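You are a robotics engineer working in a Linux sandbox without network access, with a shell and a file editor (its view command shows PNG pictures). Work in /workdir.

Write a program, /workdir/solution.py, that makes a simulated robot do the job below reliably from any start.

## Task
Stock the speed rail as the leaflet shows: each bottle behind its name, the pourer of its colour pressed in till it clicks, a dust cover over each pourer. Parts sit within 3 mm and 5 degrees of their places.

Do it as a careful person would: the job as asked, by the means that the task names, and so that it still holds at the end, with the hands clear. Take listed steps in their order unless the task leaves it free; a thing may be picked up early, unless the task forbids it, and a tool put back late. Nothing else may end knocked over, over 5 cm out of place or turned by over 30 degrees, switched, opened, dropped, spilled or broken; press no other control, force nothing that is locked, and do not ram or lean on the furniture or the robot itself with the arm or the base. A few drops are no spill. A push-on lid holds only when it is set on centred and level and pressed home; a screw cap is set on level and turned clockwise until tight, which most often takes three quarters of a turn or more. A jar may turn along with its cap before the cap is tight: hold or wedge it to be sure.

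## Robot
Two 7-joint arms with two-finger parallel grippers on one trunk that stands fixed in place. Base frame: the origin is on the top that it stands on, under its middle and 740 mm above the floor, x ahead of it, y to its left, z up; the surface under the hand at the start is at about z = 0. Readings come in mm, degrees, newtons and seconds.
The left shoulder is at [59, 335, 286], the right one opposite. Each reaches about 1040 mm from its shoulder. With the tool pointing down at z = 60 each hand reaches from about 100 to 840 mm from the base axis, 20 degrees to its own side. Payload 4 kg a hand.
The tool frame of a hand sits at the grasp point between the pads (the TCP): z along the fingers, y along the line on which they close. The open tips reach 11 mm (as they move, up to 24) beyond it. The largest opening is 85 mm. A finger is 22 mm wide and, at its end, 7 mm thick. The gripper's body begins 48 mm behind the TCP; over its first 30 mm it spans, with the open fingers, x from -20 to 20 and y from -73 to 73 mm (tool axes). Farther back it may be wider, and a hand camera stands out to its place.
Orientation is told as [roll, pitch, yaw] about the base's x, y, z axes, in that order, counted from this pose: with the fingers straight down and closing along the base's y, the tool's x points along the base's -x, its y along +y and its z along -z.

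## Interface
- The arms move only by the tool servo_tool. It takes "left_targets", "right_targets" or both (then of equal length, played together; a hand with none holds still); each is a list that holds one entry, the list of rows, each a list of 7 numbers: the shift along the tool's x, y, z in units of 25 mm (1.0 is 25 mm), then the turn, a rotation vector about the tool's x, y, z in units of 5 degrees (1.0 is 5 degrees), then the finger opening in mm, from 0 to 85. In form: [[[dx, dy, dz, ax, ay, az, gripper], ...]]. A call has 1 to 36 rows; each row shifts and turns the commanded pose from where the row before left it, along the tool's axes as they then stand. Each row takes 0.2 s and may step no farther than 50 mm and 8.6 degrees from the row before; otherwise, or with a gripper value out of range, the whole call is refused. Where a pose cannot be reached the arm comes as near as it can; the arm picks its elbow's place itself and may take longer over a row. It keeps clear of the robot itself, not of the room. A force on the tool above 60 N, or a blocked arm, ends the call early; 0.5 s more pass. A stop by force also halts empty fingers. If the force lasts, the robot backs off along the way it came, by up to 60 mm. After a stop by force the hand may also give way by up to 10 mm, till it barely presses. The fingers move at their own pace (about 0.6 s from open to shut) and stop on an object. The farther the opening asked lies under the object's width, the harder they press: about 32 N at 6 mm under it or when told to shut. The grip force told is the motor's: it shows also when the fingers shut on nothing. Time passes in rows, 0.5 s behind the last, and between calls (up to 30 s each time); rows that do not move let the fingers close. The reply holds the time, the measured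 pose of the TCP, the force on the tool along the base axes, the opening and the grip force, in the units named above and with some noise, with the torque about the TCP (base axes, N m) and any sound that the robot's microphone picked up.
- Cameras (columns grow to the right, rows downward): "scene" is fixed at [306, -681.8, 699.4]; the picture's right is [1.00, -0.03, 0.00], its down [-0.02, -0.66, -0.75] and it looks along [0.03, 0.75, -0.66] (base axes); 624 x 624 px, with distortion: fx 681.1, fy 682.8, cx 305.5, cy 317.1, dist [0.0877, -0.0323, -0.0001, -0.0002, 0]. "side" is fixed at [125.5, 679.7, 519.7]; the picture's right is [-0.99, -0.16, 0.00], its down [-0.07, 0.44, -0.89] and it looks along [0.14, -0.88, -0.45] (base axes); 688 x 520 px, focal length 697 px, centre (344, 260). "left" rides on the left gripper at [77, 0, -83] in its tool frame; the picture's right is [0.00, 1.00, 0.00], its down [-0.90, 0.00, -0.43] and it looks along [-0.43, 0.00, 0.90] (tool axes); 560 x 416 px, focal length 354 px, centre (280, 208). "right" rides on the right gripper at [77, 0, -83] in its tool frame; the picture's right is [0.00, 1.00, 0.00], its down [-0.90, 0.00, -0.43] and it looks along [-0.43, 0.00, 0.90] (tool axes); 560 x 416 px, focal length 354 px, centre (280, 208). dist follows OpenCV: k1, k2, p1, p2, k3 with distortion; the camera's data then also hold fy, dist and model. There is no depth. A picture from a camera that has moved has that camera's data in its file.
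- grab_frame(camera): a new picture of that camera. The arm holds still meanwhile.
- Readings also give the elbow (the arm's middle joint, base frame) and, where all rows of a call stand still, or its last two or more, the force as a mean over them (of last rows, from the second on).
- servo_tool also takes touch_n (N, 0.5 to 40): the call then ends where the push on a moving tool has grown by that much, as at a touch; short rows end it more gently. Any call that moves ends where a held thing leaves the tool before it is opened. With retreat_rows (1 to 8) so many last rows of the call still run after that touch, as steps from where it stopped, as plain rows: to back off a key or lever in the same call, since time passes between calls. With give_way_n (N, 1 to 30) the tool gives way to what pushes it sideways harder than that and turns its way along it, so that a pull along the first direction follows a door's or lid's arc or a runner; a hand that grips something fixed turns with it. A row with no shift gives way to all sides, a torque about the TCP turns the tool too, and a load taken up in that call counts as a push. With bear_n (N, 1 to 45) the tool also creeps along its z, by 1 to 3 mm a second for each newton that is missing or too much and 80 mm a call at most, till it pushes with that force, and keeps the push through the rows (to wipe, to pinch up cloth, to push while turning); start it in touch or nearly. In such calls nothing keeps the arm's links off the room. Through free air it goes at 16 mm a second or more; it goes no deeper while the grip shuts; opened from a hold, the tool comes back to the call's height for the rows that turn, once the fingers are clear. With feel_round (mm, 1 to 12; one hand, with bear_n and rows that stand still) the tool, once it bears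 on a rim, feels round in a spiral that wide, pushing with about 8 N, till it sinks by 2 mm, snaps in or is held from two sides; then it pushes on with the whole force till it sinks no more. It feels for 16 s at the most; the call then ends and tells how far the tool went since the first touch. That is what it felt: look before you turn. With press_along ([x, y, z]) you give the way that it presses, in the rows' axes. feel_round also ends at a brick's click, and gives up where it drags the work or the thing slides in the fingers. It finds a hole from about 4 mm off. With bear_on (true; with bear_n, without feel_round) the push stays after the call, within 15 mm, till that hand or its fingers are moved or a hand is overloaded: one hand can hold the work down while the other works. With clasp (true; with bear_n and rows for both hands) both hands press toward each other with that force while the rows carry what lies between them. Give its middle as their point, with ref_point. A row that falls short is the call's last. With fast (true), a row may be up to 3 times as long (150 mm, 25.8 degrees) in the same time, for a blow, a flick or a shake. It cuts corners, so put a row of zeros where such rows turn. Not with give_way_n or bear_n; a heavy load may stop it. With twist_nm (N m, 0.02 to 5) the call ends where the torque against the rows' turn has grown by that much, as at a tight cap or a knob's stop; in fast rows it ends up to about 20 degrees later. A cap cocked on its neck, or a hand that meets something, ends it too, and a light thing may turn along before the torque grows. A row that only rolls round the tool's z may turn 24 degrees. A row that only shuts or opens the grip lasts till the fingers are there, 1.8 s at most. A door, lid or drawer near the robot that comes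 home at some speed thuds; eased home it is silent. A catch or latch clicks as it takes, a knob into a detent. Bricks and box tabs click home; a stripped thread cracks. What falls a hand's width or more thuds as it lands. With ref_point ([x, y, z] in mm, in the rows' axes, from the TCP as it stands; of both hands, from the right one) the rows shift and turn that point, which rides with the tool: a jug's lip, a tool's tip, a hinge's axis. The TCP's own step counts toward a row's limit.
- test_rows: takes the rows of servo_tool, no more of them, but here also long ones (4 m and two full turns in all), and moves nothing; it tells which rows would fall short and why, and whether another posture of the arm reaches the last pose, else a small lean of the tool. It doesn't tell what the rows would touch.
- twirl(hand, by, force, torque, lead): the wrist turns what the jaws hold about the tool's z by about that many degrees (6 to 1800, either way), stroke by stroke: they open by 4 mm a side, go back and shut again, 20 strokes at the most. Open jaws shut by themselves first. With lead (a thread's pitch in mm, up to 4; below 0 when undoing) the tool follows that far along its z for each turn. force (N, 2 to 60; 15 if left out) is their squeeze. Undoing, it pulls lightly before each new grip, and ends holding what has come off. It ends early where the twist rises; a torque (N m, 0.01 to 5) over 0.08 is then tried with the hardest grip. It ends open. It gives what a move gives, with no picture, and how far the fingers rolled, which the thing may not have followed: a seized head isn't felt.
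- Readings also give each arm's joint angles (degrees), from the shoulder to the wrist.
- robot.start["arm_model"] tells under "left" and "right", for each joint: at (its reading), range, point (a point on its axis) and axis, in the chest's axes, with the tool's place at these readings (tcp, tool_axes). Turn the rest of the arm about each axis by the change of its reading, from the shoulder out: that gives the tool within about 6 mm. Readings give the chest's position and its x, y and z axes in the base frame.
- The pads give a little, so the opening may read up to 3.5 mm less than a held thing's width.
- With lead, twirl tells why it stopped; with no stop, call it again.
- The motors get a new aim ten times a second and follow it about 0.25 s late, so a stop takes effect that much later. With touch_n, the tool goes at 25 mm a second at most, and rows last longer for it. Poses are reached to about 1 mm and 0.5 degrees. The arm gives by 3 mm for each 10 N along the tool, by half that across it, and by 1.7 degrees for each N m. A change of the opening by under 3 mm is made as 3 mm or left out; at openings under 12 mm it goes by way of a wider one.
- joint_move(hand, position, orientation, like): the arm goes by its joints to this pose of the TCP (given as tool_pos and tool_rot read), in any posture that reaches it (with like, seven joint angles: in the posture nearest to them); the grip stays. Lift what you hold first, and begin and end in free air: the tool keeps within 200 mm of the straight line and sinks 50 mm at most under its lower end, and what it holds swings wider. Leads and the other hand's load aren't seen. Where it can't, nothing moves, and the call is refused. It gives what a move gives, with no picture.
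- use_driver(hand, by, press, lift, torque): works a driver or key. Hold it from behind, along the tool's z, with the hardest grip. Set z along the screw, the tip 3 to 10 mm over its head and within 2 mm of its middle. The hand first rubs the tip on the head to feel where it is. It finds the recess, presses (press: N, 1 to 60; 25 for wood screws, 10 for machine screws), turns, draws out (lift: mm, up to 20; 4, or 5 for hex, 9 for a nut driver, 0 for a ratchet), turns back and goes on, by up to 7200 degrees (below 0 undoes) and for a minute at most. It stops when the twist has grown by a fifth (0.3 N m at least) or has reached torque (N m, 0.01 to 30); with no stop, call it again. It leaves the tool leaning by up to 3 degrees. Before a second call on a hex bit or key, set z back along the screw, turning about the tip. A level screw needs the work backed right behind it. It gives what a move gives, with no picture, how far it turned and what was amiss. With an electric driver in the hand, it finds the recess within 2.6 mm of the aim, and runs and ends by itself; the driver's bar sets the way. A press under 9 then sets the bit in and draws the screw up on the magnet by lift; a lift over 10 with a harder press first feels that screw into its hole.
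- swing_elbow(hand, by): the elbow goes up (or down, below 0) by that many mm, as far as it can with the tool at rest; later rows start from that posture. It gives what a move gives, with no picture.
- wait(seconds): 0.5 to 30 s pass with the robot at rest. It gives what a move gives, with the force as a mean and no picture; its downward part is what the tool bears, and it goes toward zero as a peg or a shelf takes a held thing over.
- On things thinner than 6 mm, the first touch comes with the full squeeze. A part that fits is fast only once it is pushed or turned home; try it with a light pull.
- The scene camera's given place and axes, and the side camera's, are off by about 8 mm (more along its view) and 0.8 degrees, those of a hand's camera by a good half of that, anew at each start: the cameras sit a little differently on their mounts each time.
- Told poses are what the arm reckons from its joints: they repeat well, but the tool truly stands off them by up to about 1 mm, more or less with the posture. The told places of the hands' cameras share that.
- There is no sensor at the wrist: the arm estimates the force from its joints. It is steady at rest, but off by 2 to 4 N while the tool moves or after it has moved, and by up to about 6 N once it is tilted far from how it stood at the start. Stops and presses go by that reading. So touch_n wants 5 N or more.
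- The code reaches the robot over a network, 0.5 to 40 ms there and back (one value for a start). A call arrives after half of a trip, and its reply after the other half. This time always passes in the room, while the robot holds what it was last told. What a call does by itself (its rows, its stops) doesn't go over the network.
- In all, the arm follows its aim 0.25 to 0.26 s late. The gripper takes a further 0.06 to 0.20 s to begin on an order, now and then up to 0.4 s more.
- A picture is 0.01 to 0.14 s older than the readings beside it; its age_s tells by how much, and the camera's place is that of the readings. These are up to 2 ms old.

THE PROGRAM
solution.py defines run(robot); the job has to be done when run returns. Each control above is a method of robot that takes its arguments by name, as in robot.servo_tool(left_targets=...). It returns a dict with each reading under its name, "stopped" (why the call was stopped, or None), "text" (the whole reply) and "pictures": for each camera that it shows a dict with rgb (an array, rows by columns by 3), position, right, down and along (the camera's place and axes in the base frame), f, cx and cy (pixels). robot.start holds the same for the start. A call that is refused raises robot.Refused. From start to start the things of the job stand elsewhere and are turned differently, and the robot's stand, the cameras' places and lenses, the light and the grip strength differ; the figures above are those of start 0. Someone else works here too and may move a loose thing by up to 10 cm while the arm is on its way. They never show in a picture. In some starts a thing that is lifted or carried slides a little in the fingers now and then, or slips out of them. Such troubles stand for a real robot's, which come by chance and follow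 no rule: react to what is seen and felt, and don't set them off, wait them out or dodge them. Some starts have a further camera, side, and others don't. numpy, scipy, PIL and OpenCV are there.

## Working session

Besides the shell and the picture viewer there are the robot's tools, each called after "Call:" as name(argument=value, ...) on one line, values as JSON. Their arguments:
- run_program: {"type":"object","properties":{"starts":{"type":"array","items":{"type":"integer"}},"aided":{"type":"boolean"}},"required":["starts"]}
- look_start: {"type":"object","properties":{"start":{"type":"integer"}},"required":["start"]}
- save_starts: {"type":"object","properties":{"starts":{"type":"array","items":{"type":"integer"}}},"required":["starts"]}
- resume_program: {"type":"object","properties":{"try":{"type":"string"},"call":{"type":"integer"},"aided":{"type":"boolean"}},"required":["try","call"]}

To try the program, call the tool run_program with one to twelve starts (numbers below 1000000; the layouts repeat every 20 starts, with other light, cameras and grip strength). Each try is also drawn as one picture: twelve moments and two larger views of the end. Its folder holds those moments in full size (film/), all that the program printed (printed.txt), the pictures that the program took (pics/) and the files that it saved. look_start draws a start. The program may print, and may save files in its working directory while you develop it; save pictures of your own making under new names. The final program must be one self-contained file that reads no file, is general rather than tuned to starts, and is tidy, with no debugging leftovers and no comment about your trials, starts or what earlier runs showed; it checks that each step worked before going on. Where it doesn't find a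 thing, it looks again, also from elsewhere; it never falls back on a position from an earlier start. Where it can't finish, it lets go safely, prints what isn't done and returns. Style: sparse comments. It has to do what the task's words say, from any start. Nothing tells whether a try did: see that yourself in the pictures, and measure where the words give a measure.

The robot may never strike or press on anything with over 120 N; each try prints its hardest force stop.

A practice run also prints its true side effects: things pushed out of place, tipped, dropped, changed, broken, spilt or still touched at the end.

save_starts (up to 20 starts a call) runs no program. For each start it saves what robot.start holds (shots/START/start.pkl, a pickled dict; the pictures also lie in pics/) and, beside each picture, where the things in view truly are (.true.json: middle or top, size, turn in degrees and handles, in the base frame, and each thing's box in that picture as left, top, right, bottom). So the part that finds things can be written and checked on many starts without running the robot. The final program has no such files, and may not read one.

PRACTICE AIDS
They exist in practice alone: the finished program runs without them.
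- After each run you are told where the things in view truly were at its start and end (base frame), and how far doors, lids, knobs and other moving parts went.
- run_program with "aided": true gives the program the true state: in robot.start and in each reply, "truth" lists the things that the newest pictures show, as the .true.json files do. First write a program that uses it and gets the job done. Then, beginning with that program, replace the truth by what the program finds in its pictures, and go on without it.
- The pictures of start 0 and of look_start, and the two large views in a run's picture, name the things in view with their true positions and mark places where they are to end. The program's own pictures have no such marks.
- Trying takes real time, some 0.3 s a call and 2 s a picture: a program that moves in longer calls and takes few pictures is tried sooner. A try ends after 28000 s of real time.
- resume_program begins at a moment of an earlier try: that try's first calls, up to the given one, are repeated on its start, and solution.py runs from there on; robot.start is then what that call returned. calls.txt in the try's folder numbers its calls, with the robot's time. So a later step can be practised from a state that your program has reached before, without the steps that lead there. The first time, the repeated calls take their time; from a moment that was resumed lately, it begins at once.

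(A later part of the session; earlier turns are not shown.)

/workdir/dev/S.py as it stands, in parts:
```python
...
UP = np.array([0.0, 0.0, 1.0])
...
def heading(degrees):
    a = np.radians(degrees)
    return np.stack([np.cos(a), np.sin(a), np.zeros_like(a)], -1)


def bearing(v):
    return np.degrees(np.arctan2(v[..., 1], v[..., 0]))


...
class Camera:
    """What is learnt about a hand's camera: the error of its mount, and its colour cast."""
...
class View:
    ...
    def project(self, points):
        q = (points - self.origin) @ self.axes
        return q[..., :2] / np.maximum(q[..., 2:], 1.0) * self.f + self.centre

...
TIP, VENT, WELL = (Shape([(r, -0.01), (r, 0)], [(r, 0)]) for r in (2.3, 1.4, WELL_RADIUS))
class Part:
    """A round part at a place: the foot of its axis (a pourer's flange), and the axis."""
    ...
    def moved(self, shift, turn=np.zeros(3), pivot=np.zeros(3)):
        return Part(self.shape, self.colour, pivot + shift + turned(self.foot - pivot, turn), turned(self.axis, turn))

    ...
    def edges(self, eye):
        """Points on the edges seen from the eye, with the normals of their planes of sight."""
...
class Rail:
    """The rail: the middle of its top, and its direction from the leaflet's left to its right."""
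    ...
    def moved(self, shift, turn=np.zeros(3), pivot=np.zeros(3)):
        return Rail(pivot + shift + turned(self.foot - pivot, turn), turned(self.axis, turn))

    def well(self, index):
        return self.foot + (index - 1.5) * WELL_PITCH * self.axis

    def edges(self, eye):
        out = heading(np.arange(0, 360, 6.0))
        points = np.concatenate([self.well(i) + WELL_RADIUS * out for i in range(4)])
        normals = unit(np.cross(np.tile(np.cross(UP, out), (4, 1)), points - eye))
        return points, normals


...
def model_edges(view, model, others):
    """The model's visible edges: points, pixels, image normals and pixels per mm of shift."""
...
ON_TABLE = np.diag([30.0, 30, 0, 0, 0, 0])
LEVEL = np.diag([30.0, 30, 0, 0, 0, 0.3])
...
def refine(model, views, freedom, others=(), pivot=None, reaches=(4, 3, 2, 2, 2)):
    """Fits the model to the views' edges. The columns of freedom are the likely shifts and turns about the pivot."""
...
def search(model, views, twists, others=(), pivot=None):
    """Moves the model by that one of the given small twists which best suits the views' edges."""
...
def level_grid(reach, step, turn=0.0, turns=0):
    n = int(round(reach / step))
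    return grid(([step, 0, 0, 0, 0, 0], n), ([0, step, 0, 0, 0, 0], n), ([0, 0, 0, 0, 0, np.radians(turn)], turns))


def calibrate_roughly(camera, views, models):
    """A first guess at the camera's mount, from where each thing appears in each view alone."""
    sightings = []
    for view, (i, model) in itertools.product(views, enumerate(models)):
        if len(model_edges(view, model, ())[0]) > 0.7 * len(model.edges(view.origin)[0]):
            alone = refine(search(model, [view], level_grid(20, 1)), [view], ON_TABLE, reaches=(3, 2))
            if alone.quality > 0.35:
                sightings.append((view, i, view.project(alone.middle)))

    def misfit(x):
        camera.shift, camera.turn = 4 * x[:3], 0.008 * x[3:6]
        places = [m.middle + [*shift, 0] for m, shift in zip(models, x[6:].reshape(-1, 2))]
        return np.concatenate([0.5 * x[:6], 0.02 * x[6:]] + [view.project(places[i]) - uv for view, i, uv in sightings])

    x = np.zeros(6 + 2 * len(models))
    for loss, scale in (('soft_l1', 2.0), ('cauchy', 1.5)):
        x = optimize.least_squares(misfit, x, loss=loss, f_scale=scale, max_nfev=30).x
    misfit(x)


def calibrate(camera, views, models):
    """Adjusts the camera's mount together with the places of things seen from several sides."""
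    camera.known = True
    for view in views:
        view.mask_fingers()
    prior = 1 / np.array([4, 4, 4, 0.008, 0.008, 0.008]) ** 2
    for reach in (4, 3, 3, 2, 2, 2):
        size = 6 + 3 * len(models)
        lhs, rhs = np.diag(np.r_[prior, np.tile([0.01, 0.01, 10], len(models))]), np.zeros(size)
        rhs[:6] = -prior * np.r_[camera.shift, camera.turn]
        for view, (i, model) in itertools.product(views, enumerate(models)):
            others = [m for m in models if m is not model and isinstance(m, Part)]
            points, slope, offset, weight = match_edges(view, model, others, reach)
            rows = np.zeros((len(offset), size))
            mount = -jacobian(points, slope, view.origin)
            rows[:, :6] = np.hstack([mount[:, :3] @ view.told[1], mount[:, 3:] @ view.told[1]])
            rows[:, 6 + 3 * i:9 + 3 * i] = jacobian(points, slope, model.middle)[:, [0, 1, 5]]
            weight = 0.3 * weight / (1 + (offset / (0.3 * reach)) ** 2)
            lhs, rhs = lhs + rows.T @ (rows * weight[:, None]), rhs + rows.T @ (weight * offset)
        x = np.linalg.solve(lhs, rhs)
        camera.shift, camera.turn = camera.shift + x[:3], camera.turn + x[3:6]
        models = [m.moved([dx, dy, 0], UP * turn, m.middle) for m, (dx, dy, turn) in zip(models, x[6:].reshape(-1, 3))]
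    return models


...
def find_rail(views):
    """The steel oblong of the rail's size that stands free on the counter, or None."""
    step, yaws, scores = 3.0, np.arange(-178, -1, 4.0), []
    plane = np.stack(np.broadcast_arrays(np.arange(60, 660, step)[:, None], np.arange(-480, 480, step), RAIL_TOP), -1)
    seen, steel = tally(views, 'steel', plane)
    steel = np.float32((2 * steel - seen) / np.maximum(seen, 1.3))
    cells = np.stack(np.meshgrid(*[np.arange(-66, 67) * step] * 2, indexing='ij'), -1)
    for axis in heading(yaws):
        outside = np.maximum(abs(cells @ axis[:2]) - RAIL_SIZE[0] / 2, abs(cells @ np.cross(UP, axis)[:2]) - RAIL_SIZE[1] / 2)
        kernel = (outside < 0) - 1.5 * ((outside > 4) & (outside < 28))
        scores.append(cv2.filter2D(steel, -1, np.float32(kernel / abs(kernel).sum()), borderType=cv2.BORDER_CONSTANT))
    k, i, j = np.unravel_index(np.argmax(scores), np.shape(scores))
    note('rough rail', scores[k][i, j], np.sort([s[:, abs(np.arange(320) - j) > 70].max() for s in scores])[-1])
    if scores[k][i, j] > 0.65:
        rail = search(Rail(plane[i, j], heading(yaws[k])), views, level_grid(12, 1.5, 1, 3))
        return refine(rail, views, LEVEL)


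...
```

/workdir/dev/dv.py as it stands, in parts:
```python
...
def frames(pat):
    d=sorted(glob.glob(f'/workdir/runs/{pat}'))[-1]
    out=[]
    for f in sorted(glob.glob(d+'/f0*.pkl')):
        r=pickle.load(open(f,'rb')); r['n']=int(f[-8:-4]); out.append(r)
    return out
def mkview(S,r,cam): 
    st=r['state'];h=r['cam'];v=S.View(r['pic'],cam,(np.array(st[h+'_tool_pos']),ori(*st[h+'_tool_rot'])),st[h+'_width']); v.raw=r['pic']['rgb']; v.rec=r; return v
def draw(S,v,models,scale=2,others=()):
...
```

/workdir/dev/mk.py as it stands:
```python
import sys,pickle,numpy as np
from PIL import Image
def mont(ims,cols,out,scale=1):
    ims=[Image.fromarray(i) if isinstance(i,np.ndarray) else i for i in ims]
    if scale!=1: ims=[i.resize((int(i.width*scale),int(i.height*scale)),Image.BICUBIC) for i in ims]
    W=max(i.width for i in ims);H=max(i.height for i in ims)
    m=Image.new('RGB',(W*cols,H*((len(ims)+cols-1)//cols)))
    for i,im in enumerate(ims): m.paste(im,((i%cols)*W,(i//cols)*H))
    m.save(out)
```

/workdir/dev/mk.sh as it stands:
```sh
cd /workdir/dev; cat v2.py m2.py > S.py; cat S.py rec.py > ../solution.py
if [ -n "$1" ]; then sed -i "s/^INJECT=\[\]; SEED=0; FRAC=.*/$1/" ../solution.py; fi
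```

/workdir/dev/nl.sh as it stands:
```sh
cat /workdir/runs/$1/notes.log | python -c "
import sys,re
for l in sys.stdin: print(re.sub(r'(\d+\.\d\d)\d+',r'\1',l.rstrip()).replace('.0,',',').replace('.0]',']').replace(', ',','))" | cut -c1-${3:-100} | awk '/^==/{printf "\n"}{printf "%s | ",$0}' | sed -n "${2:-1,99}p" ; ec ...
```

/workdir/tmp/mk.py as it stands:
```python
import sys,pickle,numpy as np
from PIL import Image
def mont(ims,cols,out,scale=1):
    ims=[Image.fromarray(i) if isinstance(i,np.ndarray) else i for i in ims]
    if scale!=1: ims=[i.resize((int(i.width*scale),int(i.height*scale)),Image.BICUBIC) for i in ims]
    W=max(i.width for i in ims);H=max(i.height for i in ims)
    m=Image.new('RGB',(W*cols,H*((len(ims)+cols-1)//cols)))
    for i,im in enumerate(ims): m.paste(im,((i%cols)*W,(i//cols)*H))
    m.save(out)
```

Call:
run_program(starts=[22,40,41,43,45,46,47,49,50,51], aided=true)

```text
start 22: the program ran to its end; ended at 392 s after 216 calls; force stops 0; side effects: none; picture: runs/014_start22/film.png
truly, at the start (base frame, mm): green house bottle middle [481.0, -227.0, 75.0], turned -118.0 degrees; dust cover middle [457.0, 123.0, 32.0], turned 171.0 degrees; yellow house bottle middle [319.0, 233.0, 75.0], turned -123.0 degrees; dust cover middle [471.0, 16.0, 32.0], turned 131.0 degrees; orange house bottle middle [188.0, -150.0, 75.0], turned -108.0 degrees; dust cover middle [459.0, -66.0, 32.0], turned -74.0 degrees; purple house bottle middle [475.0, 203.0, 75.0], turned -115.0 degrees; dust cover middle [500.0, -156.0, 32.0], turned -87.0 degrees; green pourer middle [207.0, 11.0, 49.0], turned -67.0 degrees; yellow pourer middle [245.0, 137.0, 49.0], turned -2.0 degrees; orange pourer middle [188.0, -53.0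, 49.0], turned 63.0 degrees; purple pourer middle [226.0, 74.0, 49.0], turned 128.0 degrees; purple straw middle [415.0, 375.0, 88.0], turned -90.0 degrees; purple straw middle [370.0, 375.0, 88.0], turned -90.0 degrees; purple straw middle [325.0, 375.0, 88.0], turned -90.0 degrees; straw block middle [370.0, 375.0, 24.0], turned 0.0 degrees
truly, at the end (base frame, mm): green house bottle middle [359.0, 110.0, 79.0], turned -118.0 degrees; dust cover middle [358.0, 110.0, 189.0], turned 155.0 degrees; yellow house bottle middle [359.0, 29.0, 79.0], turned -123.0 degrees; dust cover middle [360.0, 29.0, 189.0], turned 132.0 degrees; orange house bottle middle [359.0, -49.0, 79.0], turned -108.0 degrees; dust cover middle [359.0, -50.0, 189.0], turned -74.0 degrees; purple house bottle middle [360.0, -130.0, 79.0], turned -114.0 degrees; dust cover middle [360.0, -130.0, 189.0], turned -87.0 degrees; green pourer middle [359.0, 110.0, 173.0], turned -67.0 degrees; yellow pourer middle [359.0, 29.0, 173.0], turned -88.0 degrees; orange pourer middle [359.0, -49.0, 173.0], turned -91.0 degrees; purple pourer middle [360.0, -130.0, 173.0], turned -90.0 degrees; purple straw middle [325.0, 375.0, 88.0], turned -90.0 degrees; purple straw middle [370.0, 375.0, 88.0], turned -90.0 degrees; ice cone middle [300.0, 480.0, 54.0], turned -90.0 degrees; purple straw middle [415.0, 375.0, 88.0], turned -90.0 degrees

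start 40: the program ran to its end; ended at 359 s after 206 calls; force stops 0; side effects: none; picture: runs/014_start40/film.png
truly, at the start (base frame, mm): green house bottle middle [403.0, -329.0, 75.0], turned -120.0 degrees; dust cover middle [453.0, 99.0, 32.0], turned -67.0 degrees; yellow house bottle middle [291.0, 208.0, 75.0], turned -131.0 degrees; dust cover middle [445.0, -39.0, 32.0], turned -82.0 degrees; orange house bottle middle [309.0, -335.0, 75.0], turned 83.0 degrees; dust cover middle [450.0, -109.0, 32.0], turned -112.0 degrees; purple house bottle middle [374.0, 238.0, 75.0], turned -179.0 degrees; dust cover middle [480.0, -205.0, 32.0], turned -108.0 degrees; green pourer middle [226.0, -46.0, 49.0], turned -53.0 degrees; yellow pourer middle [233.0, 86.0, 49.0], turned 12.0 degrees; orange pourer middle [222.0, -112.0, 49.0], turned 77.0 degrees; purple pourer middle [229.0, 20.0, 49.0], turned 142.0 degrees; purple straw middle [415.0, 325.0, 88.0], turned -90.0 degrees; purple straw middle [370.0, 325.0, 88.0], turned -90.0 degrees; purple straw middle [325.0, 325.0, 88.0], turned -90.0 degrees; straw block middle [370.0, 325.0, 24.0], turned 0.0 degrees
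truly, at the end (base frame, mm): green house bottle middle [359.0, 59.0, 79.0], turned -120.0 degrees; dust cover middle [360.0, 59.0, 189.0], turned -78.0 degrees; yellow house bottle middle [359.0, -20.0, 79.0], turned -147.0 degrees; dust cover middle [358.0, -20.0, 189.0], turned -66.0 degrees; orange house bottle middle [359.0, -99.0, 79.0], turned 82.0 degrees; dust cover middle [359.0, -99.0, 189.0], turned -113.0 degrees; purple house bottle middle [359.0, -180.0, 79.0], turned -179.0 degrees; dust cover middle [359.0, -180.0, 189.0], turned -115.0 degrees; green pourer middle [359.0, 59.0, 173.0], turned -91.0 degrees; yellow pourer middle [359.0, -20.0, 173.0], turned -89.0 degrees; orange pourer middle [359.0, -99.0, 173.0], turned -91.0 degrees; purple pourer middle [359.0, -180.0, 173.0], turned -102.0 degrees; purple straw middle [325.0, 325.0, 88.0], turned -90.0 degrees; ice cone middle [300.0, 430.0, 54.0], turned -90.0 degrees; purple straw middle [370.0, 325.0, 88.0], turned -90.0 degrees; ice cone middle [390.0, 430.0, 54.0], turned -20.0 degrees

start 41: the program ran to its end; ended at 345 s after 201 calls; force stops 0; side effects: none; picture: runs/014_start41/film.png
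truly, at the start (base frame, mm): green house bottle middle [410.0, -321.0, 75.0], turned 22.0 degrees; dust cover middle [422.0, 53.0, 32.0], turned -153.0 degrees; yellow house bottle middle [200.0, 168.0, 75.0], turned -95.0 degrees; dust cover middle [443.0, -36.0, 32.0], turned -96.0 degrees; orange house bottle middle [285.0, -338.0, 75.0], turned 144.0 degrees; dust cover middle [425.0, -109.0, 32.0], turned -95.0 degrees; purple house bottle middle [415.0, 164.0, 75.0], turned -85.0 degrees; dust cover middle [413.0, -223.0, 32.0], turned -75.0 degrees; green pourer middle [171.0, -118.0, 49.0], turned -39.0 degrees; yellow pourer middle [147.0, 12.0, 49.0], turned 26.0 degrees; orange pourer middle [183.0, -183.0, 49.0], turned 91.0 degrees; purple pourer middle [159.0, -53.0, 49.0], turned 156.0 degrees; purple straw middle [365.0, 325.0, 88.0], turned -90.0 degrees; leaflet middle [582.0, -64.0, 133.0], turned -88.0 degrees; purple straw middle [320.0, 325.0, 88.0], turned -90.0 degrees; purple straw middle [275.0, 325.0, 88.0], turned -90.0 degrees
truly, at the end (base frame, mm): green house bottle middle [309.0, 61.0, 79.0], turned 22.0 degrees; dust cover middle [309.0, 61.0, 189.0], turned -152.0 degrees; yellow house bottle middle [311.0, -21.0, 79.0], turned -111.0 degrees; dust cover middle [311.0, -21.0, 189.0], turned -96.0 degrees; orange house bottle middle [310.0, -99.0, 79.0], turned 144.0 degrees; dust cover middle [311.0, -99.0, 189.0], turned -94.0 degrees; purple house bottle middle [311.0, -179.0, 79.0], turned -85.0 degrees; dust cover middle [311.0, -180.0, 189.0], turned -45.0 degrees; green pourer middle [309.0, 61.0, 173.0], turned -89.0 degrees; yellow pourer middle [311.0, -21.0, 173.0], turned -88.0 degrees; orange pourer middle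 [310.0, -99.0, 173.0], turned -89.0 degrees; purple pourer middle [311.0, -179.0, 173.0], turned -92.0 degrees; purple straw middle [275.0, 325.0, 88.0], turned -90.0 degrees; ice cone middle [250.0, 430.0, 54.0], turned -90.0 degrees; purple straw middle [320.0, 325.0, 88.0], turned -90.0 degrees; ice cone middle [340.0, 430.0, 54.0], turned -20.0 degrees

start 43: the program ran to its end; ended at 362 s after 202 calls; force stops 0; side effects: none; picture: runs/014_start43/film.png
truly, at the start (base frame, mm): green house bottle middle [429.0, -279.0, 75.0], turned -23.0 degrees; dust cover middle [483.0, 135.0, 32.0], turned -120.0 degrees; yellow house bottle middle [201.0, 176.0, 75.0], turned -66.0 degrees; dust cover middle [465.0, 35.0, 32.0], turned -67.0 degrees; orange house bottle middle [283.0, -239.0, 75.0], turned -61.0 degrees; dust cover middle [483.0, -41.0, 32.0], turned 10.0 degrees; purple house bottle middle [416.0, 234.0, 75.0], turned -118.0 degrees; dust cover middle [477.0, -103.0, 32.0], turned -67.0 degrees; green pourer middle [251.0, -43.0, 49.0], turned -50.0 degrees; yellow pourer middle [251.0, 89.0, 49.0], turned 15.0 degrees; orange pourer middle [251.0, -109.0, 49.0], turned 80.0 degrees; purple pourer middle [251.0, 23.0, 49.0], turned 145.0 degrees; purple straw middle [415.0, 375.0, 88.0], turned -90.0 degrees; purple straw middle [370.0, 375.0, 88.0], turned -90.0 degrees; purple straw middle [325.0, 375.0, 88.0], turned -90.0 degrees; leaflet middle [638.0, 12.0, 133.0], turned -90.0 degrees
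truly, at the end (base frame, mm): green house bottle middle [359.0, 109.0, 79.0], turned -23.0 degrees; dust cover middle [359.0, 109.0, 189.0], turned -149.0 degrees; yellow house bottle middle [360.0, 29.0, 79.0], turned -66.0 degrees; dust cover middle [361.0, 28.0, 189.0], turned -66.0 degrees; orange house bottle middle [360.0, -49.0, 79.0], turned -61.0 degrees; dust cover middle [361.0, -49.0, 189.0], turned 10.0 degrees; purple house bottle middle [359.0, -131.0, 79.0], turned -118.0 degrees; dust cover middle [359.0, -132.0, 189.0], turned -67.0 degrees; green pourer middle [359.0, 109.0, 173.0], turned -88.0 degrees; yellow pourer middle [360.0, 29.0, 173.0], turned -89.0 degrees; orange pourer middle [360.0, -49.0, 173.0], turned -89.0 degrees; purple pourer middle [359.0, -131.0, 173.0], turned -90.0 degrees; purple straw middle [325.0, 375.0, 88.0], turned -90.0 degrees; purple straw middle [370.0, 375.0, 88.0], turned -90.0 degrees; purple straw middle [415.0, 375.0, 88.0], turned -90.0 degrees; straw block middle [370.0, 375.0, 24.0], turned 0.0 degrees

start 45: the program ran to its end; ended at 76 s after 28 calls; force stops 0; side effects: none; picture: runs/014_start45/film.png
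truly, at the start (base frame, mm): green house bottle middle [400.0, -193.0, 75.0], turned -130.0 degrees; dust cover middle [499.0, 221.0, 32.0], turned -78.0 degrees; yellow house bottle middle [248.0, 343.0, 75.0], turned 68.0 degrees; dust cover middle [494.0, 157.0, 32.0], turned 118.0 degrees; orange house bottle middle [205.0, -113.0, 75.0], turned -62.0 degrees; dust cover middle [512.0, 88.0, 32.0], turned -101.0 degrees; purple house bottle middle [479.0, 359.0, 75.0], turned -49.0 degrees; dust cover middle [505.0, -68.0, 32.0], turned -65.0 degrees; green pourer middle [231.0, 77.0, 49.0], turned -42.0 degrees; yellow pourer middle [212.0, 207.0, 49.0], turned 23.0 degrees; orange pourer middle [240.0, 11.0, 49.0], turned 88.0 degrees; purple pourer middle [221.0, 142.0, 49.0], turned 153.0 degrees; purple straw middle [415.0, 475.0, 88.0], turned -90.0 degrees; purple straw middle [370.0, 475.0, 88.0], turned -90.0 degrees; purple straw middle [325.0, 475.0, 88.0], turned -90.0 degrees; ice cone middle [480.0, 580.0, 54.0], turned 50.0 degrees
truly, at the end (base frame, mm): green house bottle middle [400.0, -193.0, 75.0], turned -130.0 degrees; dust cover middle [499.0, 221.0, 32.0], turned -78.0 degrees; yellow house bottle middle [248.0, 343.0, 75.0], turned 68.0 degrees; dust cover middle [494.0, 157.0, 32.0], turned 118.0 degrees; orange house bottle middle [205.0, -113.0, 75.0], turned -62.0 degrees; dust cover middle [512.0, 88.0, 32.0], turned -101.0 degrees; purple house bottle middle [479.0, 359.0, 75.0], turned -49.0 degrees; dust cover middle [505.0, -68.0, 32.0], turned -65.0 degrees; green pourer middle [231.0, 77.0, 49.0], turned -42.0 degrees; yellow pourer middle [212.0, 207.0, 49.0], turned 23.0 degrees; orange pourer middle [240.0,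 11.0, 49.0], turned 88.0 degrees; purple pourer middle [221.0, 142.0, 49.0], turned 153.0 degrees; purple straw middle [325.0, 475.0, 88.0], turned -90.0 degrees; purple straw middle [370.0, 475.0, 88.0], turned -90.0 degrees; purple straw middle [415.0, 475.0, 88.0], turned -90.0 degrees; ice cone middle [300.0, 580.0, 54.0], turned -90.0 degrees
Not done: the whole job: the rail's wells were not found

start 46: the program ran to its end; ended at 371 s after 215 calls; force stops 0; side effects: none; picture: runs/014_start46/film.png
truly, at the start (base frame, mm): green house bottle middle [488.0, -191.0, 75.0], turned -116.0 degrees; dust cover middle [457.0, 209.0, 32.0], turned -102.0 degrees; yellow house bottle middle [263.0, 333.0, 75.0], turned -73.0 degrees; dust cover middle [481.0, 132.0, 32.0], turned -96.0 degrees; orange house bottle middle [173.0, -194.0, 75.0], turned -69.0 degrees; dust cover middle [458.0, 65.0, 32.0], turned -109.0 degrees; purple house bottle middle [421.0, 304.0, 75.0], turned 139.0 degrees; dust cover middle [471.0, -74.0, 32.0], turned -78.0 degrees; green pourer middle [234.0, 61.0, 49.0], turned -59.0 degrees; yellow pourer middle [254.0, 192.0, 49.0], turned 6.0 degrees; orange pourer middle [224.0, -4.0, 49.0], turned 71.0 degrees; purple pourer middle [244.0, 126.0, 49.0], turned 136.0 degrees; purple straw middle [415.0, 425.0, 88.0], turned -90.0 degrees; purple straw middle [370.0, 425.0, 88.0], turned -90.0 degrees; ice cone middle [480.0, 530.0, 54.0], turned 50.0 degrees; purple straw middle [325.0, 425.0, 88.0], turned -90.0 degrees
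truly, at the end (base frame, mm): green house bottle middle [360.0, 159.0, 79.0], turned -108.0 degrees; dust cover middle [361.0, 159.0, 189.0], turned -102.0 degrees; yellow house bottle middle [359.0, 79.0, 79.0], turned -73.0 degrees; dust cover middle [359.0, 79.0, 189.0], turned -96.0 degrees; orange house bottle middle [359.0, -1.0, 79.0], turned -70.0 degrees; dust cover middle [359.0, 0.0, 189.0], turned -121.0 degrees; purple house bottle middle [360.0, -80.0, 79.0], turned 139.0 degrees; dust cover middle [360.0, -80.0, 189.0], turned -78.0 degrees; green pourer middle [360.0, 159.0, 173.0], turned -89.0 degrees; yellow pourer middle [359.0, 79.0, 173.0], turned -87.0 degrees; orange pourer middle [359.0, -1.0, 173.0], turned -90.0 degrees; purple pourer middle [360.0, -80.0, 173.0], turned -74.0 degrees; purple straw middle [325.0, 425.0, 88.0], turned -90.0 degrees; purple straw middle [370.0, 425.0, 88.0], turned -90.0 degrees; purple straw middle [415.0, 425.0, 88.0], turned -90.0 degrees; ice cone middle [300.0, 530.0, 54.0], turned -90.0 degrees

start 47: the program ran to its end; ended at 389 s after 219 calls; force stops 0; side effects: none; picture: runs/014_start47/film.png
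truly, at the start (base frame, mm): green house bottle middle [394.0, -270.0, 75.0], turned -132.0 degrees; dust cover middle [474.0, 144.0, 32.0], turned -113.0 degrees; yellow house bottle middle [249.0, 221.0, 75.0], turned -100.0 degrees; dust cover middle [453.0, 5.0, 32.0], turned -67.0 degrees; orange house bottle middle [178.0, -200.0, 75.0], turned 152.0 degrees; dust cover middle [476.0, -56.0, 32.0], turned 5.0 degrees; purple house bottle middle [353.0, 234.0, 75.0], turned 56.0 degrees; dust cover middle [452.0, -186.0, 32.0], turned -108.0 degrees; green pourer middle [228.0, -36.0, 49.0], turned -53.0 degrees; yellow pourer middle [236.0, 96.0, 49.0], turned 12.0 degrees; orange pourer middle [224.0, -102.0, 49.0], turned 77.0 degrees; purple pourer middle [232.0, 30.0, 49.0], turned 142.0 degrees; purple straw middle [415.0, 375.0, 88.0], turned -90.0 degrees; purple straw middle [370.0, 375.0, 88.0], turned -90.0 degrees; purple straw middle [325.0, 375.0, 88.0], turned -90.0 degrees; straw block middle [370.0, 375.0, 24.0], turned 0.0 degrees
truly, at the end (base frame, mm): green house bottle middle [359.0, 110.0, 79.0], turned -132.0 degrees; dust cover middle [359.0, 110.0, 189.0], turned -39.0 degrees; yellow house bottle middle [359.0, 29.0, 79.0], turned -100.0 degrees; dust cover middle [358.0, 29.0, 189.0], turned -67.0 degrees; orange house bottle middle [359.0, -50.0, 79.0], turned 152.0 degrees; dust cover middle [359.0, -50.0, 189.0], turned 4.0 degrees; purple house bottle middle [359.0, -130.0, 79.0], turned 55.0 degrees; dust cover middle [359.0, -130.0, 189.0], turned -108.0 degrees; green pourer middle [359.0, 110.0, 173.0], turned -92.0 degrees; yellow pourer middle [359.0, 29.0, 173.0], turned -88.0 degrees; orange pourer middle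 [359.0, -50.0, 173.0], turned -91.0 degrees; purple pourer middle [359.0, -130.0, 173.0], turned -91.0 degrees; purple straw middle [325.0, 375.0, 88.0], turned -90.0 degrees; purple straw middle [370.0, 375.0, 88.0], turned -90.0 degrees; purple straw middle [415.0, 375.0, 88.0], turned -90.0 degrees; ice cone middle [390.0, 480.0, 54.0], turned -20.0 degrees

start 49: the program ran to its end; ended at 388 s after 204 calls; force stops 0; side effects: none; picture: runs/014_start49/film.png
truly, at the start (base frame, mm): green house bottle middle [369.0, -154.0, 75.0], turned 157.0 degrees; dust cover middle [437.0, 240.0, 32.0], turned -72.0 degrees; yellow house bottle middle [219.0, 328.0, 75.0], turned -57.0 degrees; dust cover middle [443.0, 93.0, 32.0], turned -80.0 degrees; orange house bottle middle [149.0, -160.0, 75.0], turned -113.0 degrees; dust cover middle [442.0, 29.0, 32.0], turned 93.0 degrees; purple house bottle middle [442.0, 315.0, 75.0], turned -78.0 degrees; dust cover middle [411.0, -64.0, 32.0], turned -66.0 degrees; green pourer middle [169.0, 70.0, 49.0], turned -58.0 degrees; yellow pourer middle [188.0, 201.0, 49.0], turned 7.0 degrees; orange pourer middle [160.0, 5.0, 49.0], turned 72.0 degrees; purple pourer middle [179.0, 136.0, 49.0], turned 137.0 degrees; purple straw middle [365.0, 475.0, 88.0], turned -90.0 degrees; purple straw middle [320.0, 475.0, 88.0], turned -90.0 degrees; purple straw middle [275.0, 475.0, 88.0], turned -90.0 degrees; ice cone middle [430.0, 580.0, 54.0], turned 50.0 degrees
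truly, at the end (base frame, mm): green house bottle middle [309.0, 209.0, 79.0], turned 156.0 degrees; dust cover middle [309.0, 209.0, 189.0], turned -117.0 degrees; yellow house bottle middle [309.0, 129.0, 79.0], turned -55.0 degrees; dust cover middle [309.0, 128.0, 189.0], turned -80.0 degrees; orange house bottle middle [309.0, 50.0, 79.0], turned -113.0 degrees; dust cover middle [309.0, 50.0, 189.0], turned 92.0 degrees; purple house bottle middle [310.0, -31.0, 79.0], turned -77.0 degrees; dust cover middle [310.0, -31.0, 189.0], turned -67.0 degrees; green pourer middle [309.0, 209.0, 173.0], turned -90.0 degrees; yellow pourer middle [309.0, 129.0, 173.0], turned -128.0 degrees; orange pourer middle [309.0, 50.0, 173.0], turned -91.0 degrees; purple pourer middle [310.0, -31.0, 173.0], turned -89.0 degrees; purple straw middle [275.0, 475.0, 88.0], turned -90.0 degrees; purple straw middle [320.0, 475.0, 88.0], turned -90.0 degrees; purple straw middle [365.0, 475.0, 88.0], turned -90.0 degrees; ice cone middle [250.0, 580.0, 54.0], turned -90.0 degrees

start 50: the program ran to its end; ended at 372 s after 209 calls; force stops 0; side effects: none; picture: runs/014_start50/film.png
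truly, at the start (base frame, mm): green house bottle middle [425.0, -307.0, 75.0], turned -146.0 degrees; dust cover middle [454.0, 166.0, 32.0], turned -79.0 degrees; yellow house bottle middle [261.0, 231.0, 75.0], turned -25.0 degrees; dust cover middle [483.0, 100.0, 32.0], turned 43.0 degrees; orange house bottle middle [233.0, -203.0, 75.0], turned -101.0 degrees; dust cover middle [464.0, -1.0, 32.0], turned -70.0 degrees; purple house bottle middle [379.0, 260.0, 75.0], turned 68.0 degrees; dust cover middle [486.0, -129.0, 32.0], turned -109.0 degrees; green pourer middle [233.0, -34.0, 49.0], turned -43.0 degrees; yellow pourer middle [217.0, 97.0, 49.0], turned 22.0 degrees; orange pourer middle [241.0, -100.0, 49.0], turned 87.0 degrees; purple pourer middle [225.0, 31.0, 49.0], turned 152.0 degrees; purple straw middle [415.0, 375.0, 88.0], turned -90.0 degrees; purple straw middle [370.0, 375.0, 88.0], turned -90.0 degrees; purple straw middle [325.0, 375.0, 88.0], turned -90.0 degrees; straw block middle [370.0, 375.0, 24.0], turned 0.0 degrees
truly, at the end (base frame, mm): green house bottle middle [360.0, 110.0, 79.0], turned -146.0 degrees; dust cover middle [360.0, 110.0, 189.0], turned -80.0 degrees; yellow house bottle middle [360.0, 29.0, 79.0], turned -24.0 degrees; dust cover middle [359.0, 30.0, 189.0], turned 43.0 degrees; orange house bottle middle [360.0, -51.0, 79.0], turned -101.0 degrees; dust cover middle [359.0, -50.0, 189.0], turned -69.0 degrees; purple house bottle middle [359.0, -130.0, 79.0], turned 68.0 degrees; dust cover middle [359.0, -131.0, 189.0], turned -109.0 degrees; green pourer middle [360.0, 110.0, 173.0], turned -92.0 degrees; yellow pourer middle [360.0, 29.0, 173.0], turned -87.0 degrees; orange pourer middle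 [360.0, -51.0, 173.0], turned -90.0 degrees; purple pourer middle [359.0, -130.0, 173.0], turned -91.0 degrees; purple straw middle [325.0, 375.0, 88.0], turned -90.0 degrees; purple straw middle [370.0, 375.0, 88.0], turned -90.0 degrees; ice cone middle [300.0, 480.0, 54.0], turned -90.0 degrees; purple straw middle [415.0, 375.0, 88.0], turned -90.0 degrees

start 51: the program ran to its end; ended at 369 s after 205 calls; force stops 0; side effects: none; picture: runs/014_start51/film.png
truly, at the start (base frame, mm): green house bottle middle [448.0, -274.0, 75.0], turned -9.0 degrees; dust cover middle [470.0, 210.0, 32.0], turned -80.0 degrees; yellow house bottle middle [233.0, 295.0, 75.0], turned 143.0 degrees; dust cover middle [501.0, 116.0, 32.0], turned -121.0 degrees; orange house bottle middle [182.0, -211.0, 75.0], turned -88.0 degrees; dust cover middle [491.0, 35.0, 32.0], turned 59.0 degrees; purple house bottle middle [507.0, 324.0, 75.0], turned 177.0 degrees; dust cover middle [490.0, -120.0, 32.0], turned -59.0 degrees; green pourer middle [262.0, 52.0, 49.0], turned -47.0 degrees; yellow pourer middle [254.0, 184.0, 49.0], turned 18.0 degrees; orange pourer middle [265.0, -14.0, 49.0], turned 83.0 degrees; purple pourer middle [258.0, 118.0, 49.0], turned 148.0 degrees; purple straw middle [415.0, 425.0, 88.0], turned -90.0 degrees; purple straw middle [370.0, 425.0, 88.0], turned -90.0 degrees; purple straw middle [325.0, 425.0, 88.0], turned -90.0 degrees; straw block middle [370.0, 425.0, 24.0], turned 0.0 degrees
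truly, at the end (base frame, mm): green house bottle middle [360.0, 159.0, 79.0], turned -10.0 degrees; dust cover middle [360.0, 159.0, 189.0], turned -79.0 degrees; yellow house bottle middle [360.0, 79.0, 79.0], turned 143.0 degrees; dust cover middle [360.0, 78.0, 189.0], turned -122.0 degrees; orange house bottle middle [360.0, -1.0, 79.0], turned -89.0 degrees; dust cover middle [359.0, -2.0, 189.0], turned 59.0 degrees; purple house bottle middle [360.0, -80.0, 79.0], turned 177.0 degrees; dust cover middle [359.0, -81.0, 189.0], turned -59.0 degrees; green pourer middle [360.0, 159.0, 173.0], turned -99.0 degrees; yellow pourer middle [360.0, 79.0, 173.0], turned -90.0 degrees; orange pourer middle [360.0, -1.0, 173.0], turned -91.0 degrees; purple pourer middle [360.0, -80.0, 173.0], turned -88.0 degrees; purple straw middle [325.0, 425.0, 88.0], turned -90.0 degrees; purple straw middle [370.0, 425.0, 88.0], turned -90.0 degrees; purple straw middle [415.0, 425.0, 88.0], turned -90.0 degrees; ice cone middle [300.0, 530.0, 54.0], turned -90.0 degrees
```

```bash
cd /workdir/dev; python ev.py '014*'; grep -H trouble ../runs/014*/notes.log; grep -h "wells" ../runs/014*/notes.log | tr '\n' ' '; grep -h "last look" ../runs/014*/notes.log | cut -c10- | tr '\n' '|'; echo; sh nl.sh 014_start45; f() { sh nl.sh $1 $2 | sed 's/| locate \[-\?[0-3][^|]*//g'; }; f 014_start22 6; f 014_start40 9; f 014_start46 9; f 014_start49 7; f 014_start51 6
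```

```text
014_start22 
014_start40 
014_start41 
014_start43 
014_start45 
014_start46 
014_start47 
014_start49 
014_start50 
014_start51 
../runs/014_start46/notes.log:trouble it slipped out of the fingers
../runs/014_start47/notes.log:trouble it is no longer between the fingers
wells 0.89 wells 0.92 wells 0.89 wells 0.91 wells 0.93 wells 0.88 wells 0.93 wells 0.91 wells 0.91 wells 0.88 wells 0.87 wells 0.93 wells 0.88 wells 0.9 wells 0.91 wells 0.89 wells 0.9 wells 0.83 wells 0.87  0.83 0.79 0.93 0.9|| 0.92 0.96 0.82 0.9|| 0.96 0.95 0.88 0.96|| 0.91 0.83 0.78 0.86|| 0.93 0.86 0.76 0.74|| 0.93 0.81 0.75 0.94|| 0.96 0.82 0.84 0.91|| 0.91 0.79 0.64 0.81|| 0.8 0.75 0.72 0.88||
rough rail 0.94 0.26 | elbow 75.55 | wells 0.91 | camera [1,2.2,-14.2] [1.9,3.1,-10.3] rail [361.3,91.4,44] -89.8 11 | names 0.91 0.73 | rough rail 0.76 0.27 | elbow 100.22 | 
== pourer green | plan 7.76 left [0,0,90] [0,0,90] | plan 7.88 left [0,0,90] [0,0,89.95] | before [-0.19,0.31,0] 0.62 | in hand 27.9 [-0.96,0.04,1.13] 0.22 0.54 | base [-0.12,1.78,0] 0.64 | touch True [0.78,0.76,0.37] | press snap | placed [-1.24,1.14,0] 0.6 | 

== pourer purple | plan 9.11 right [-0,0,-90] [0,0,-90] | plan 13.67 right [-0,0,-240] [0,0,-113.26] | elbow 83.67 | plan 8.65 right [-0,0,-240] [0,0,-112.26] | before [-0.08,0.4,0] 0.64 | in hand 28.2 [0.73,-0.35,0.46] 0.45 0.65 | base [0.2,-0.25,0] 0.87 | touch True [-0.21,-0.07,0.64] | press snap | placed [-1.13,-0.49,0] 0.69 | 

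== pourer purple | plan 6.83 right [-0,0,-45] [0,0,-45] | plan 19.06 right [-0,0,-30] [0,0,-252.92] | plan 16.2 right [-0,0,-30] [0,0,-251.92] | before [0.5,0.05,0] 0.72 | in hand 8.0 [1.84,0.95,22.52] 0.14 0.82 | base [-2.68,-1.27,0] 0.79 | touch True [0.55,0,4.57] | press snap | placed [0.83,0.95,0] 0.81 | 

== pourer yellow | plan 4.58 right [-0,0,-120] [0,0,-120] | plan 8.19 right [-0,0,-120] [0,0,-254.13] | before [0.18,-0.1,0] 0.81 | elbow 109.24 | in hand 27.5 [-1.37,-0.47,1.94] 0.45 0.82 | base [-0.49,0.38,0] 0.81 | touch True [-0.47,0.78,-0.54] | press snap | placed [-0.09,-0.7,0] 0.75 | 

== pourer green | plan 24.02 right [-0,0,-45] [0,0,-45] | plan 18.88 right [-0,0,-45] [0,0,-88.07] | before [0.25,0.1,0] 0.66 | in hand 27.5 [-1.15,0.23,0.68] 0.36 0.63 | base [0.54,0.13,0] 0.85 | touch True [-0.03,-0.53,0.73] | press snap | placed [-0.1,-0.2,0] 0.61 | 
```

```bash
cd /workdir/dev; sh nl.sh 014_start46 | grep -A0 "slipped"; grep -B3 -A2 "left the" ../runs/014_start46/calls.log | cut -c1-170; sh nl.sh 014_start47 | grep "no longer"; grep -h "in hand" ../runs/014*/notes.log | awk '{w=$3; if ((w<25||(w>29&&w<34))) print}'; cat > t26.py <<'EOF'
from dv import *
run,name=sys.argv[1],sys.argv[2];last=None
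for r in frames(run):
    h=r['cam'];st=r['state']
    for t in r['truth']:
        if name in t['name']:
            cur=(tuple(t['centre']),t['yaw'],t['tilt'])
            if cur!=last and np.linalg.norm(np.array(t['centre'])[:2]-st[h+'_tool_pos'][:2])<(60 if 'cover' in name else 999): print(r['n'],h[0],*cur,'tool',st[h+'_tool_pos'],st[h+'_tool_rot'][2],st[h+'_width']);last=cur
EOF
for a in "014_start22 green" "014_start40 purple" "014_start46 purple" "014_start49 yellow" "014_start51 green"; do set -- $a; echo $a; python t26.py $1 "$2 pourer"; done
```

```text
== bottle green | plan 10.4 right [-0,0,-15] [0,0,-15] | locate [-0.66,1.01,0] 0.69 | locate [-2.94,0.45,0] 0.82 | plan 7.53 right [-0,0,-15] [0,0,-15] | before [0.67,-0.06,0] 0.44 | trouble it slipped out of the fingers | spot [484.1,-192.7,75] 0 0 0.72 | plan 7.89 right [-0,0,-255] [0,0,-240] | locate [-0.58,1.02,0] 0.76 | locate [-0.93,-0.1,0] 0.86 | plan 7.86 right [-0,0,-255] [0,0,-240] | before [0.13,0.57,0] 0.55 | in hand 27.3 [1.15,0.87,-1.43] 0.42 0.79 | touch True [0.71,-0.32,1.44] | placed [0.18,0.05,0] 0.79 | locate [-2.67,-1.76,0] 0.93 | locate [-2.32,-1.58,0] 0.93 | locate [-0.5,-0.27,0] 0.82 | 
31 t=84.9 servo r [487.5, -191.4, 146.9] [0.0, 0.1, -14.7] F[-0.6, 0.1, 0.3] w49.1/0.1 ez629 j7 123  
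32 pic right
33 t=86.6 servo r [487.6, -191.4, 147.0] [0.0, 0.1, -15.2] F[0.1, -0.4, 0.4] w27.3/41.8 ez630 j7 122  
34 t=87.8 servo r [483.3, -181.5, 226.8] [0.0, -0.1, -15.3] F[-0.2, -0.3, -1.1] w0.0/29.7 ez653 j7 125 stopped in row 4 (right hand): the held thing left the tool; the co
35 t=88.7 servo r [483.3, -181.4, 226.9] [0.0, -0.1, -15.3] F[-0.1, -0.3, -1.0] w20.8/0.0 ez653 j7 125  
36 t=89.8 servo r [483.1, -181.1, 280.0] [0.0, -0.1, -15.3] F[-0.2, 0.5, -2.0] w20.8/0.0 ez663 j7 127  
== dust cover green | plan 12.52 right [-0,0,-105] [0,0,-135] | locate [0.15,-0.59,0] 0.67 | plan 10.14 right [-0,0,-105] [0,0,-135] | before [-0.08,-0.65,0] 0.28 | trouble it is no longer between the fingers | spot [474.2,144.9,32] 0 0 0.65 [420.4,-24.7,41.5] 92 -90 0.35 | plan 11.08 right [-0,0,-225] [0,0,-150] | locate [-0.57,1.43,0] 0.92 | plan 11.29 right [-0,0,-225] [0,0,-150] | before [-0.98,0.53,0] 0.35 | in hand 35.2 [2.81,-1.05,-1.91] 0.46 0.79 | base [-0.03,1.62,0] 0.73 | touch True [0.07,0.42,2] | placed [-0.86,-0.88,0] 0.76 | locate [0.85,-0.46,0] 0.75 | locate [0.72,-0.85,0] 0.82 | 
in hand 8.0 [1.84, 0.95, 22.52] 0.14 0.82
014_start22 green
6 l (207.0, 11.0, 49.0) -67.0 0 tool [298.0, -1.0, 400.3] 89.8 85.3
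104 l (361.0, 109.0, 220.0) -67.0 0 tool [361.2, 110.5, 228.3] 89.9 27.9
110 l (358.0, 110.0, 173.0) -67.0 0 tool [360.0, 109.5, 259.0] 89.9 49.6
172 r (359.0, 110.0, 173.0) -67.0 0 tool [358.5, 108.8, 265.8] 134.9 56.7
014_start40 purple
6 l (229.0, 20.0, 49.0) 142.0 0 tool [298.2, -0.6, 400.3] 89.7 85.1
143 r (360.0, -177.0, 221.0) -90.0 0 tool [359.9, -177.9, 230.3] -112.0 28.2
149 r (359.0, -180.0, 173.0) -102.0 0 tool [360.2, -179.4, 259.0] -112.4 48.3
014_start46 purple
6 l (244.0, 126.0, 49.0) 136.0 0 tool [300.2, -1.0, 400.2] 90.1 85.3
152 r (361.0, -82.0, 195.0) -75.0 2 tool [360.3, -81.5, 228.2] 108.2 8.0
158 r (360.0, -80.0, 173.0) -74.0 0 tool [358.7, -79.9, 258.9] 108.1 29.6
014_start49 yellow
6 l (188.0, 201.0, 49.0) 7.0 0 tool [299.4, -0.4, 398.9] 90.2 85.1
105 r (312.0, 130.0, 220.0) -127.0 0 tool [311.8, 130.0, 230.0] 105.8 27.5
111 r (309.0, 129.0, 173.0) -128.0 0 tool [309.8, 128.8, 258.8] 106.0 48.4
014_start51 green
6 l (262.0, 52.0, 49.0) -47.0 0 tool [300.0, -0.8, 398.3] 90.0 85.3
92 r (361.0, 159.0, 221.0) -98.0 0 tool [361.5, 158.8, 229.0] -87.8 27.5
98 r (360.0, 159.0, 173.0) -99.0 0 tool [361.1, 162.5, 259.0] -88.3 48.3
```

```bash
cd /workdir/dev; cat > t27.py <<'EOF'
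from dv import *
import S
from S import *
run=sys.argv[1];h=sys.argv[2];F=[r for r in frames(run) if r['cam']==h][:5];cam=Camera();views=[mkview(S,r,cam) for r in F]
rail=find_rail(views[:2]);print(rail.foot,bearing(rail.axis));ims=[draw(S,v,[rail],1) for v in views]
wells=[Part(WELL,'steel',rail.well(i)) for i in range(4)]
for k,view in enumerate(views):
    for m in wells:
        if len(model_edges(view,m,())[0])>.7*48:
            a=refine(search(m,[view],level_grid(20,1)),[view],ON_TABLE,reaches=(3,2));print(k,(a.foot-m.foot)[:2].round(),round(float(a.quality),2),end=';')
    print()
calibrate_roughly(cam,views,wells);print(cam.shift,cam.turn*1000)
rail,=calibrate(cam,views,[refine(search(rail,views,level_grid(12,1,.5,3)),views,LEVEL)]);print(cam.shift,cam.turn*1000,rail.foot,refine(rail,views,LEVEL).quality)
mont(ims+[draw(S,v,[rail],1) for v in views],5,'/tmp/a.png',.65)
EOF
python t27.py 014_start45 right
```

```text
[375.49  72.52  44.  ] -90.15718511904622
0 [-10.  17.] 0.37;0 [-10.  18.] 0.24;
1 [-14.   4.] 0.51;1 [-15.   3.] 0.41;1 [-14.   5.] 0.41;1 [-15.   5.] 0.61;
2 [-15.   8.] 0.2;2 [-16.   6.] 0.98;2 [-14.  10.] 0.28;2 [-12.  11.] 0.14;
3 [-10.  16.] 0.17;3 [-10.  17.] 0.16;3 [-6. 19.] 0.36;
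4 [ 19. -16.] 0.09;4 [ 14. -19.] 0.13;
[-5.04 -1.18 -6.15] [-9.6  -7.33  6.28]
[-4.85 -0.9  -5.83] [-6.33 -8.09 -2.47] [377.19  67.87  44.  ] 0.17519051
```

View /tmp/a.png

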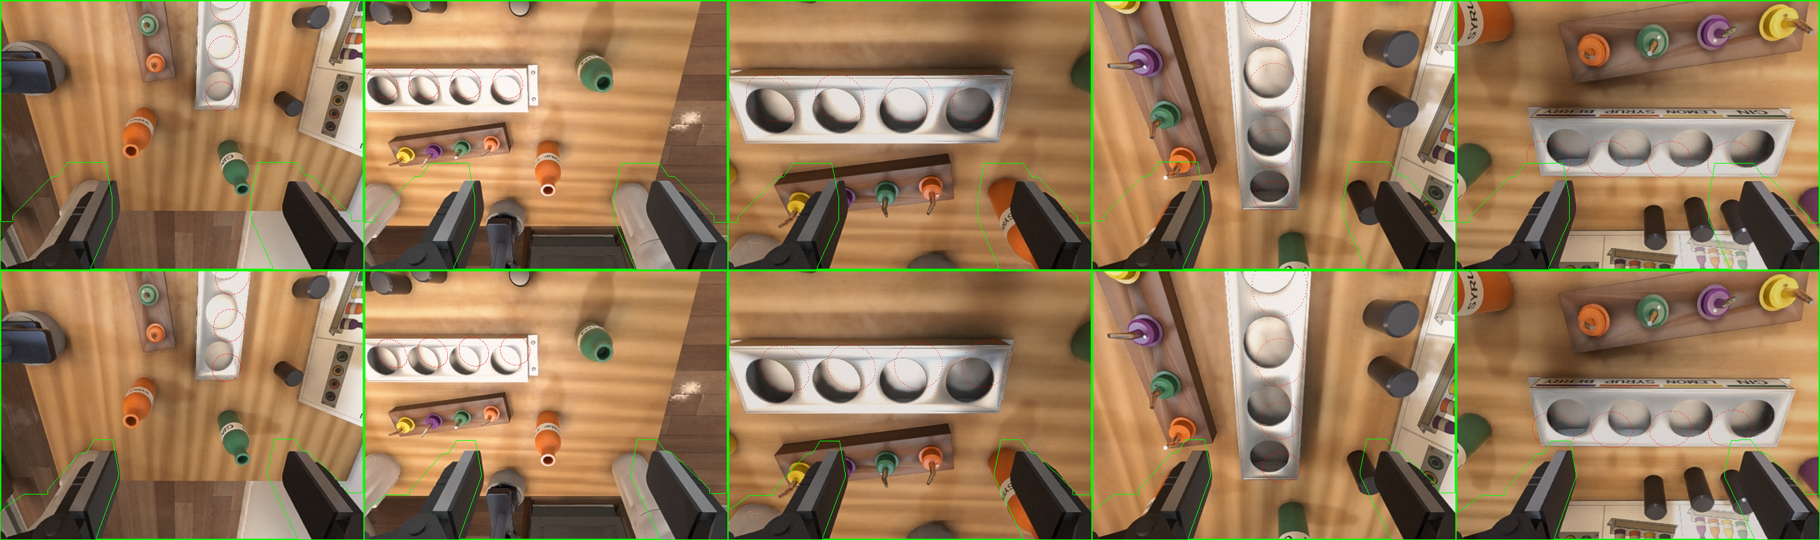

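```bash
cd /workdir/dev; python - <<'EOF'
s=open('v2.py').read()
a=s.index('def calibrate_roughly');b=s.index('def calibrate(')
s=s[:a]+'''def settle(model, views, freedom):
    """The best fit of the model, at its height, within some 18 mm of where it is."""
    starts = (search(model.moved(shift[:3]), views, level_grid(6, 1, 1, 2 * isinstance(model, Rail))) for shift in level_grid(12, 12))
    return max((refine(start, views, freedom, reaches=(3, 2, 2)) for start in starts), key=lambda fit: fit.quality)


def calibrate_roughly(camera, views, rail):
    """A first guess at the camera's mount, from where each well appears in each view alone; returns the rail."""
    sightings = []
    for view, i in itertools.product(views, range(4)):
        well = Part(WELL, 'steel', rail.well(i))
        if len(model_edges(view, well, ())[0]) > 0.7 * len(well.edges(view.origin)[0]):
            well = settle(well, [view], ON_TABLE)
            if well.quality > 0.35:
                sightings.append((view, i, view.project(well.foot)))

    def misfit(x):
        camera.shift, camera.turn = 4 * x[:3], 0.008 * x[3:6]
        wells = shifted(x).well
        return np.concatenate([0.5 * x[:6], 0.02 * x[6:]] + [view.project(wells(i)) - uv for view, i, uv in sightings])

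    shifted, x = lambda x: rail.moved([*x[6:8], 0], UP * x[8] / 200, rail.foot), np.zeros(9)
    for loss, scale in (('soft_l1', 2.0), ('cauchy', 1.5)):
        x = optimize.least_squares(misfit, x, loss=loss, f_scale=scale, max_nfev=30).x
    misfit(x)
    return shifted(x)


'''+s[b:]
s=s.replace('''    if scores[k][i, j] > 0.65:
        rail = search(Rail(plane[i, j], heading(yaws[k])), views, level_grid(12, 1.5, 1, 3))
        return refine(rail, views, LEVEL)
''','''    return Rail(plane[i, j], heading(yaws[k])) if scores[k][i, j] > 0.65 else None
''').replace("np.arange(-178, -1, 4.0)","np.arange(-178, -1, 2.0)")
s=s.replace("level_grid(6, 1, 1, 2 * isinstance(model, Rail))","level_grid(6, 1)")
open('v2.py','w').write(s)
EOF
sh mk.sh; cat > t28.py <<'EOF'
from dv import *
import S,os
from S import *
N=[];S.note=lambda *a:N.append(a[1]);rng=np.random.default_rng(int(sys.argv[1]));Q=[];t=time.time()
for d in sorted(glob.glob('/workdir/runs/01[0124]*'))[int(sys.argv[1])::2]:
    run=os.path.basename(d);fr=frames(run)
    for h in('left','right'):
      for extra in (0,1):
        F=[r for r in fr if r['cam']==h][:5];cam=Camera()
        if extra:
            sh=rng.normal(size=3)*[3,3,5];tu=Rot.from_rotvec(rng.normal(size=3)*.006).as_matrix();F=[dict(r,pic=dict(r['pic'])) for r in F]
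            for r in F:
                p=r['pic'];A=np.array([p[k] for k in('right','down','along')]).T;p['position']=p['position']+A@sh;p['right'],p['down'],p['along']=(A@tu).T
        views=[mkview(S,r,cam) for r in F];r0=find_rail(views)
        if not r0: print(run,h,'no rail',N[-1]);continue
        r1=calibrate_roughly(cam,views,r0);rail,=calibrate(cam,views,[r1]);q=refine(rail,views,LEVEL).quality
        Q.append([q,np.linalg.norm(r0.foot-rail.foot),np.linalg.norm(r1.foot-rail.foot),N[-1]])
        if q<.75:print(run,h,extra,Q[-1],cam.shift,cam.turn*1e3)
Q=np.array(Q);print(len(Q),np.sort(Q[:,0])[:5],np.sort(Q[:,1])[-5:],np.sort(Q[:,2])[-5:],np.sort(Q[:,3])[:5],(time.time()-t)/len(Q))
EOF
export OMP_NUM_THREADS=1; (python t28.py 0 > /tmp/o1 2>&1 &  python t28.py 1 > /tmp/o2 2>&1; wait); cat /tmp/o1 /tmp/o2
```

```text
52 [0.82 0.83 0.83 0.83 0.83] [ 7.79  7.86  7.87  8.57 11.22] [0.37 0.39 0.39 0.42 0.75] [0.82 0.83 0.83 0.83 0.84] 1.3335988659125109
48 [0.87 0.87 0.87 0.88 0.88] [ 7.94  8.8   9.36  9.58 13.05] [0.65 0.65 0.71 0.72 0.81] [0.78 0.79 0.81 0.81 0.81] 1.3568428705135982
```

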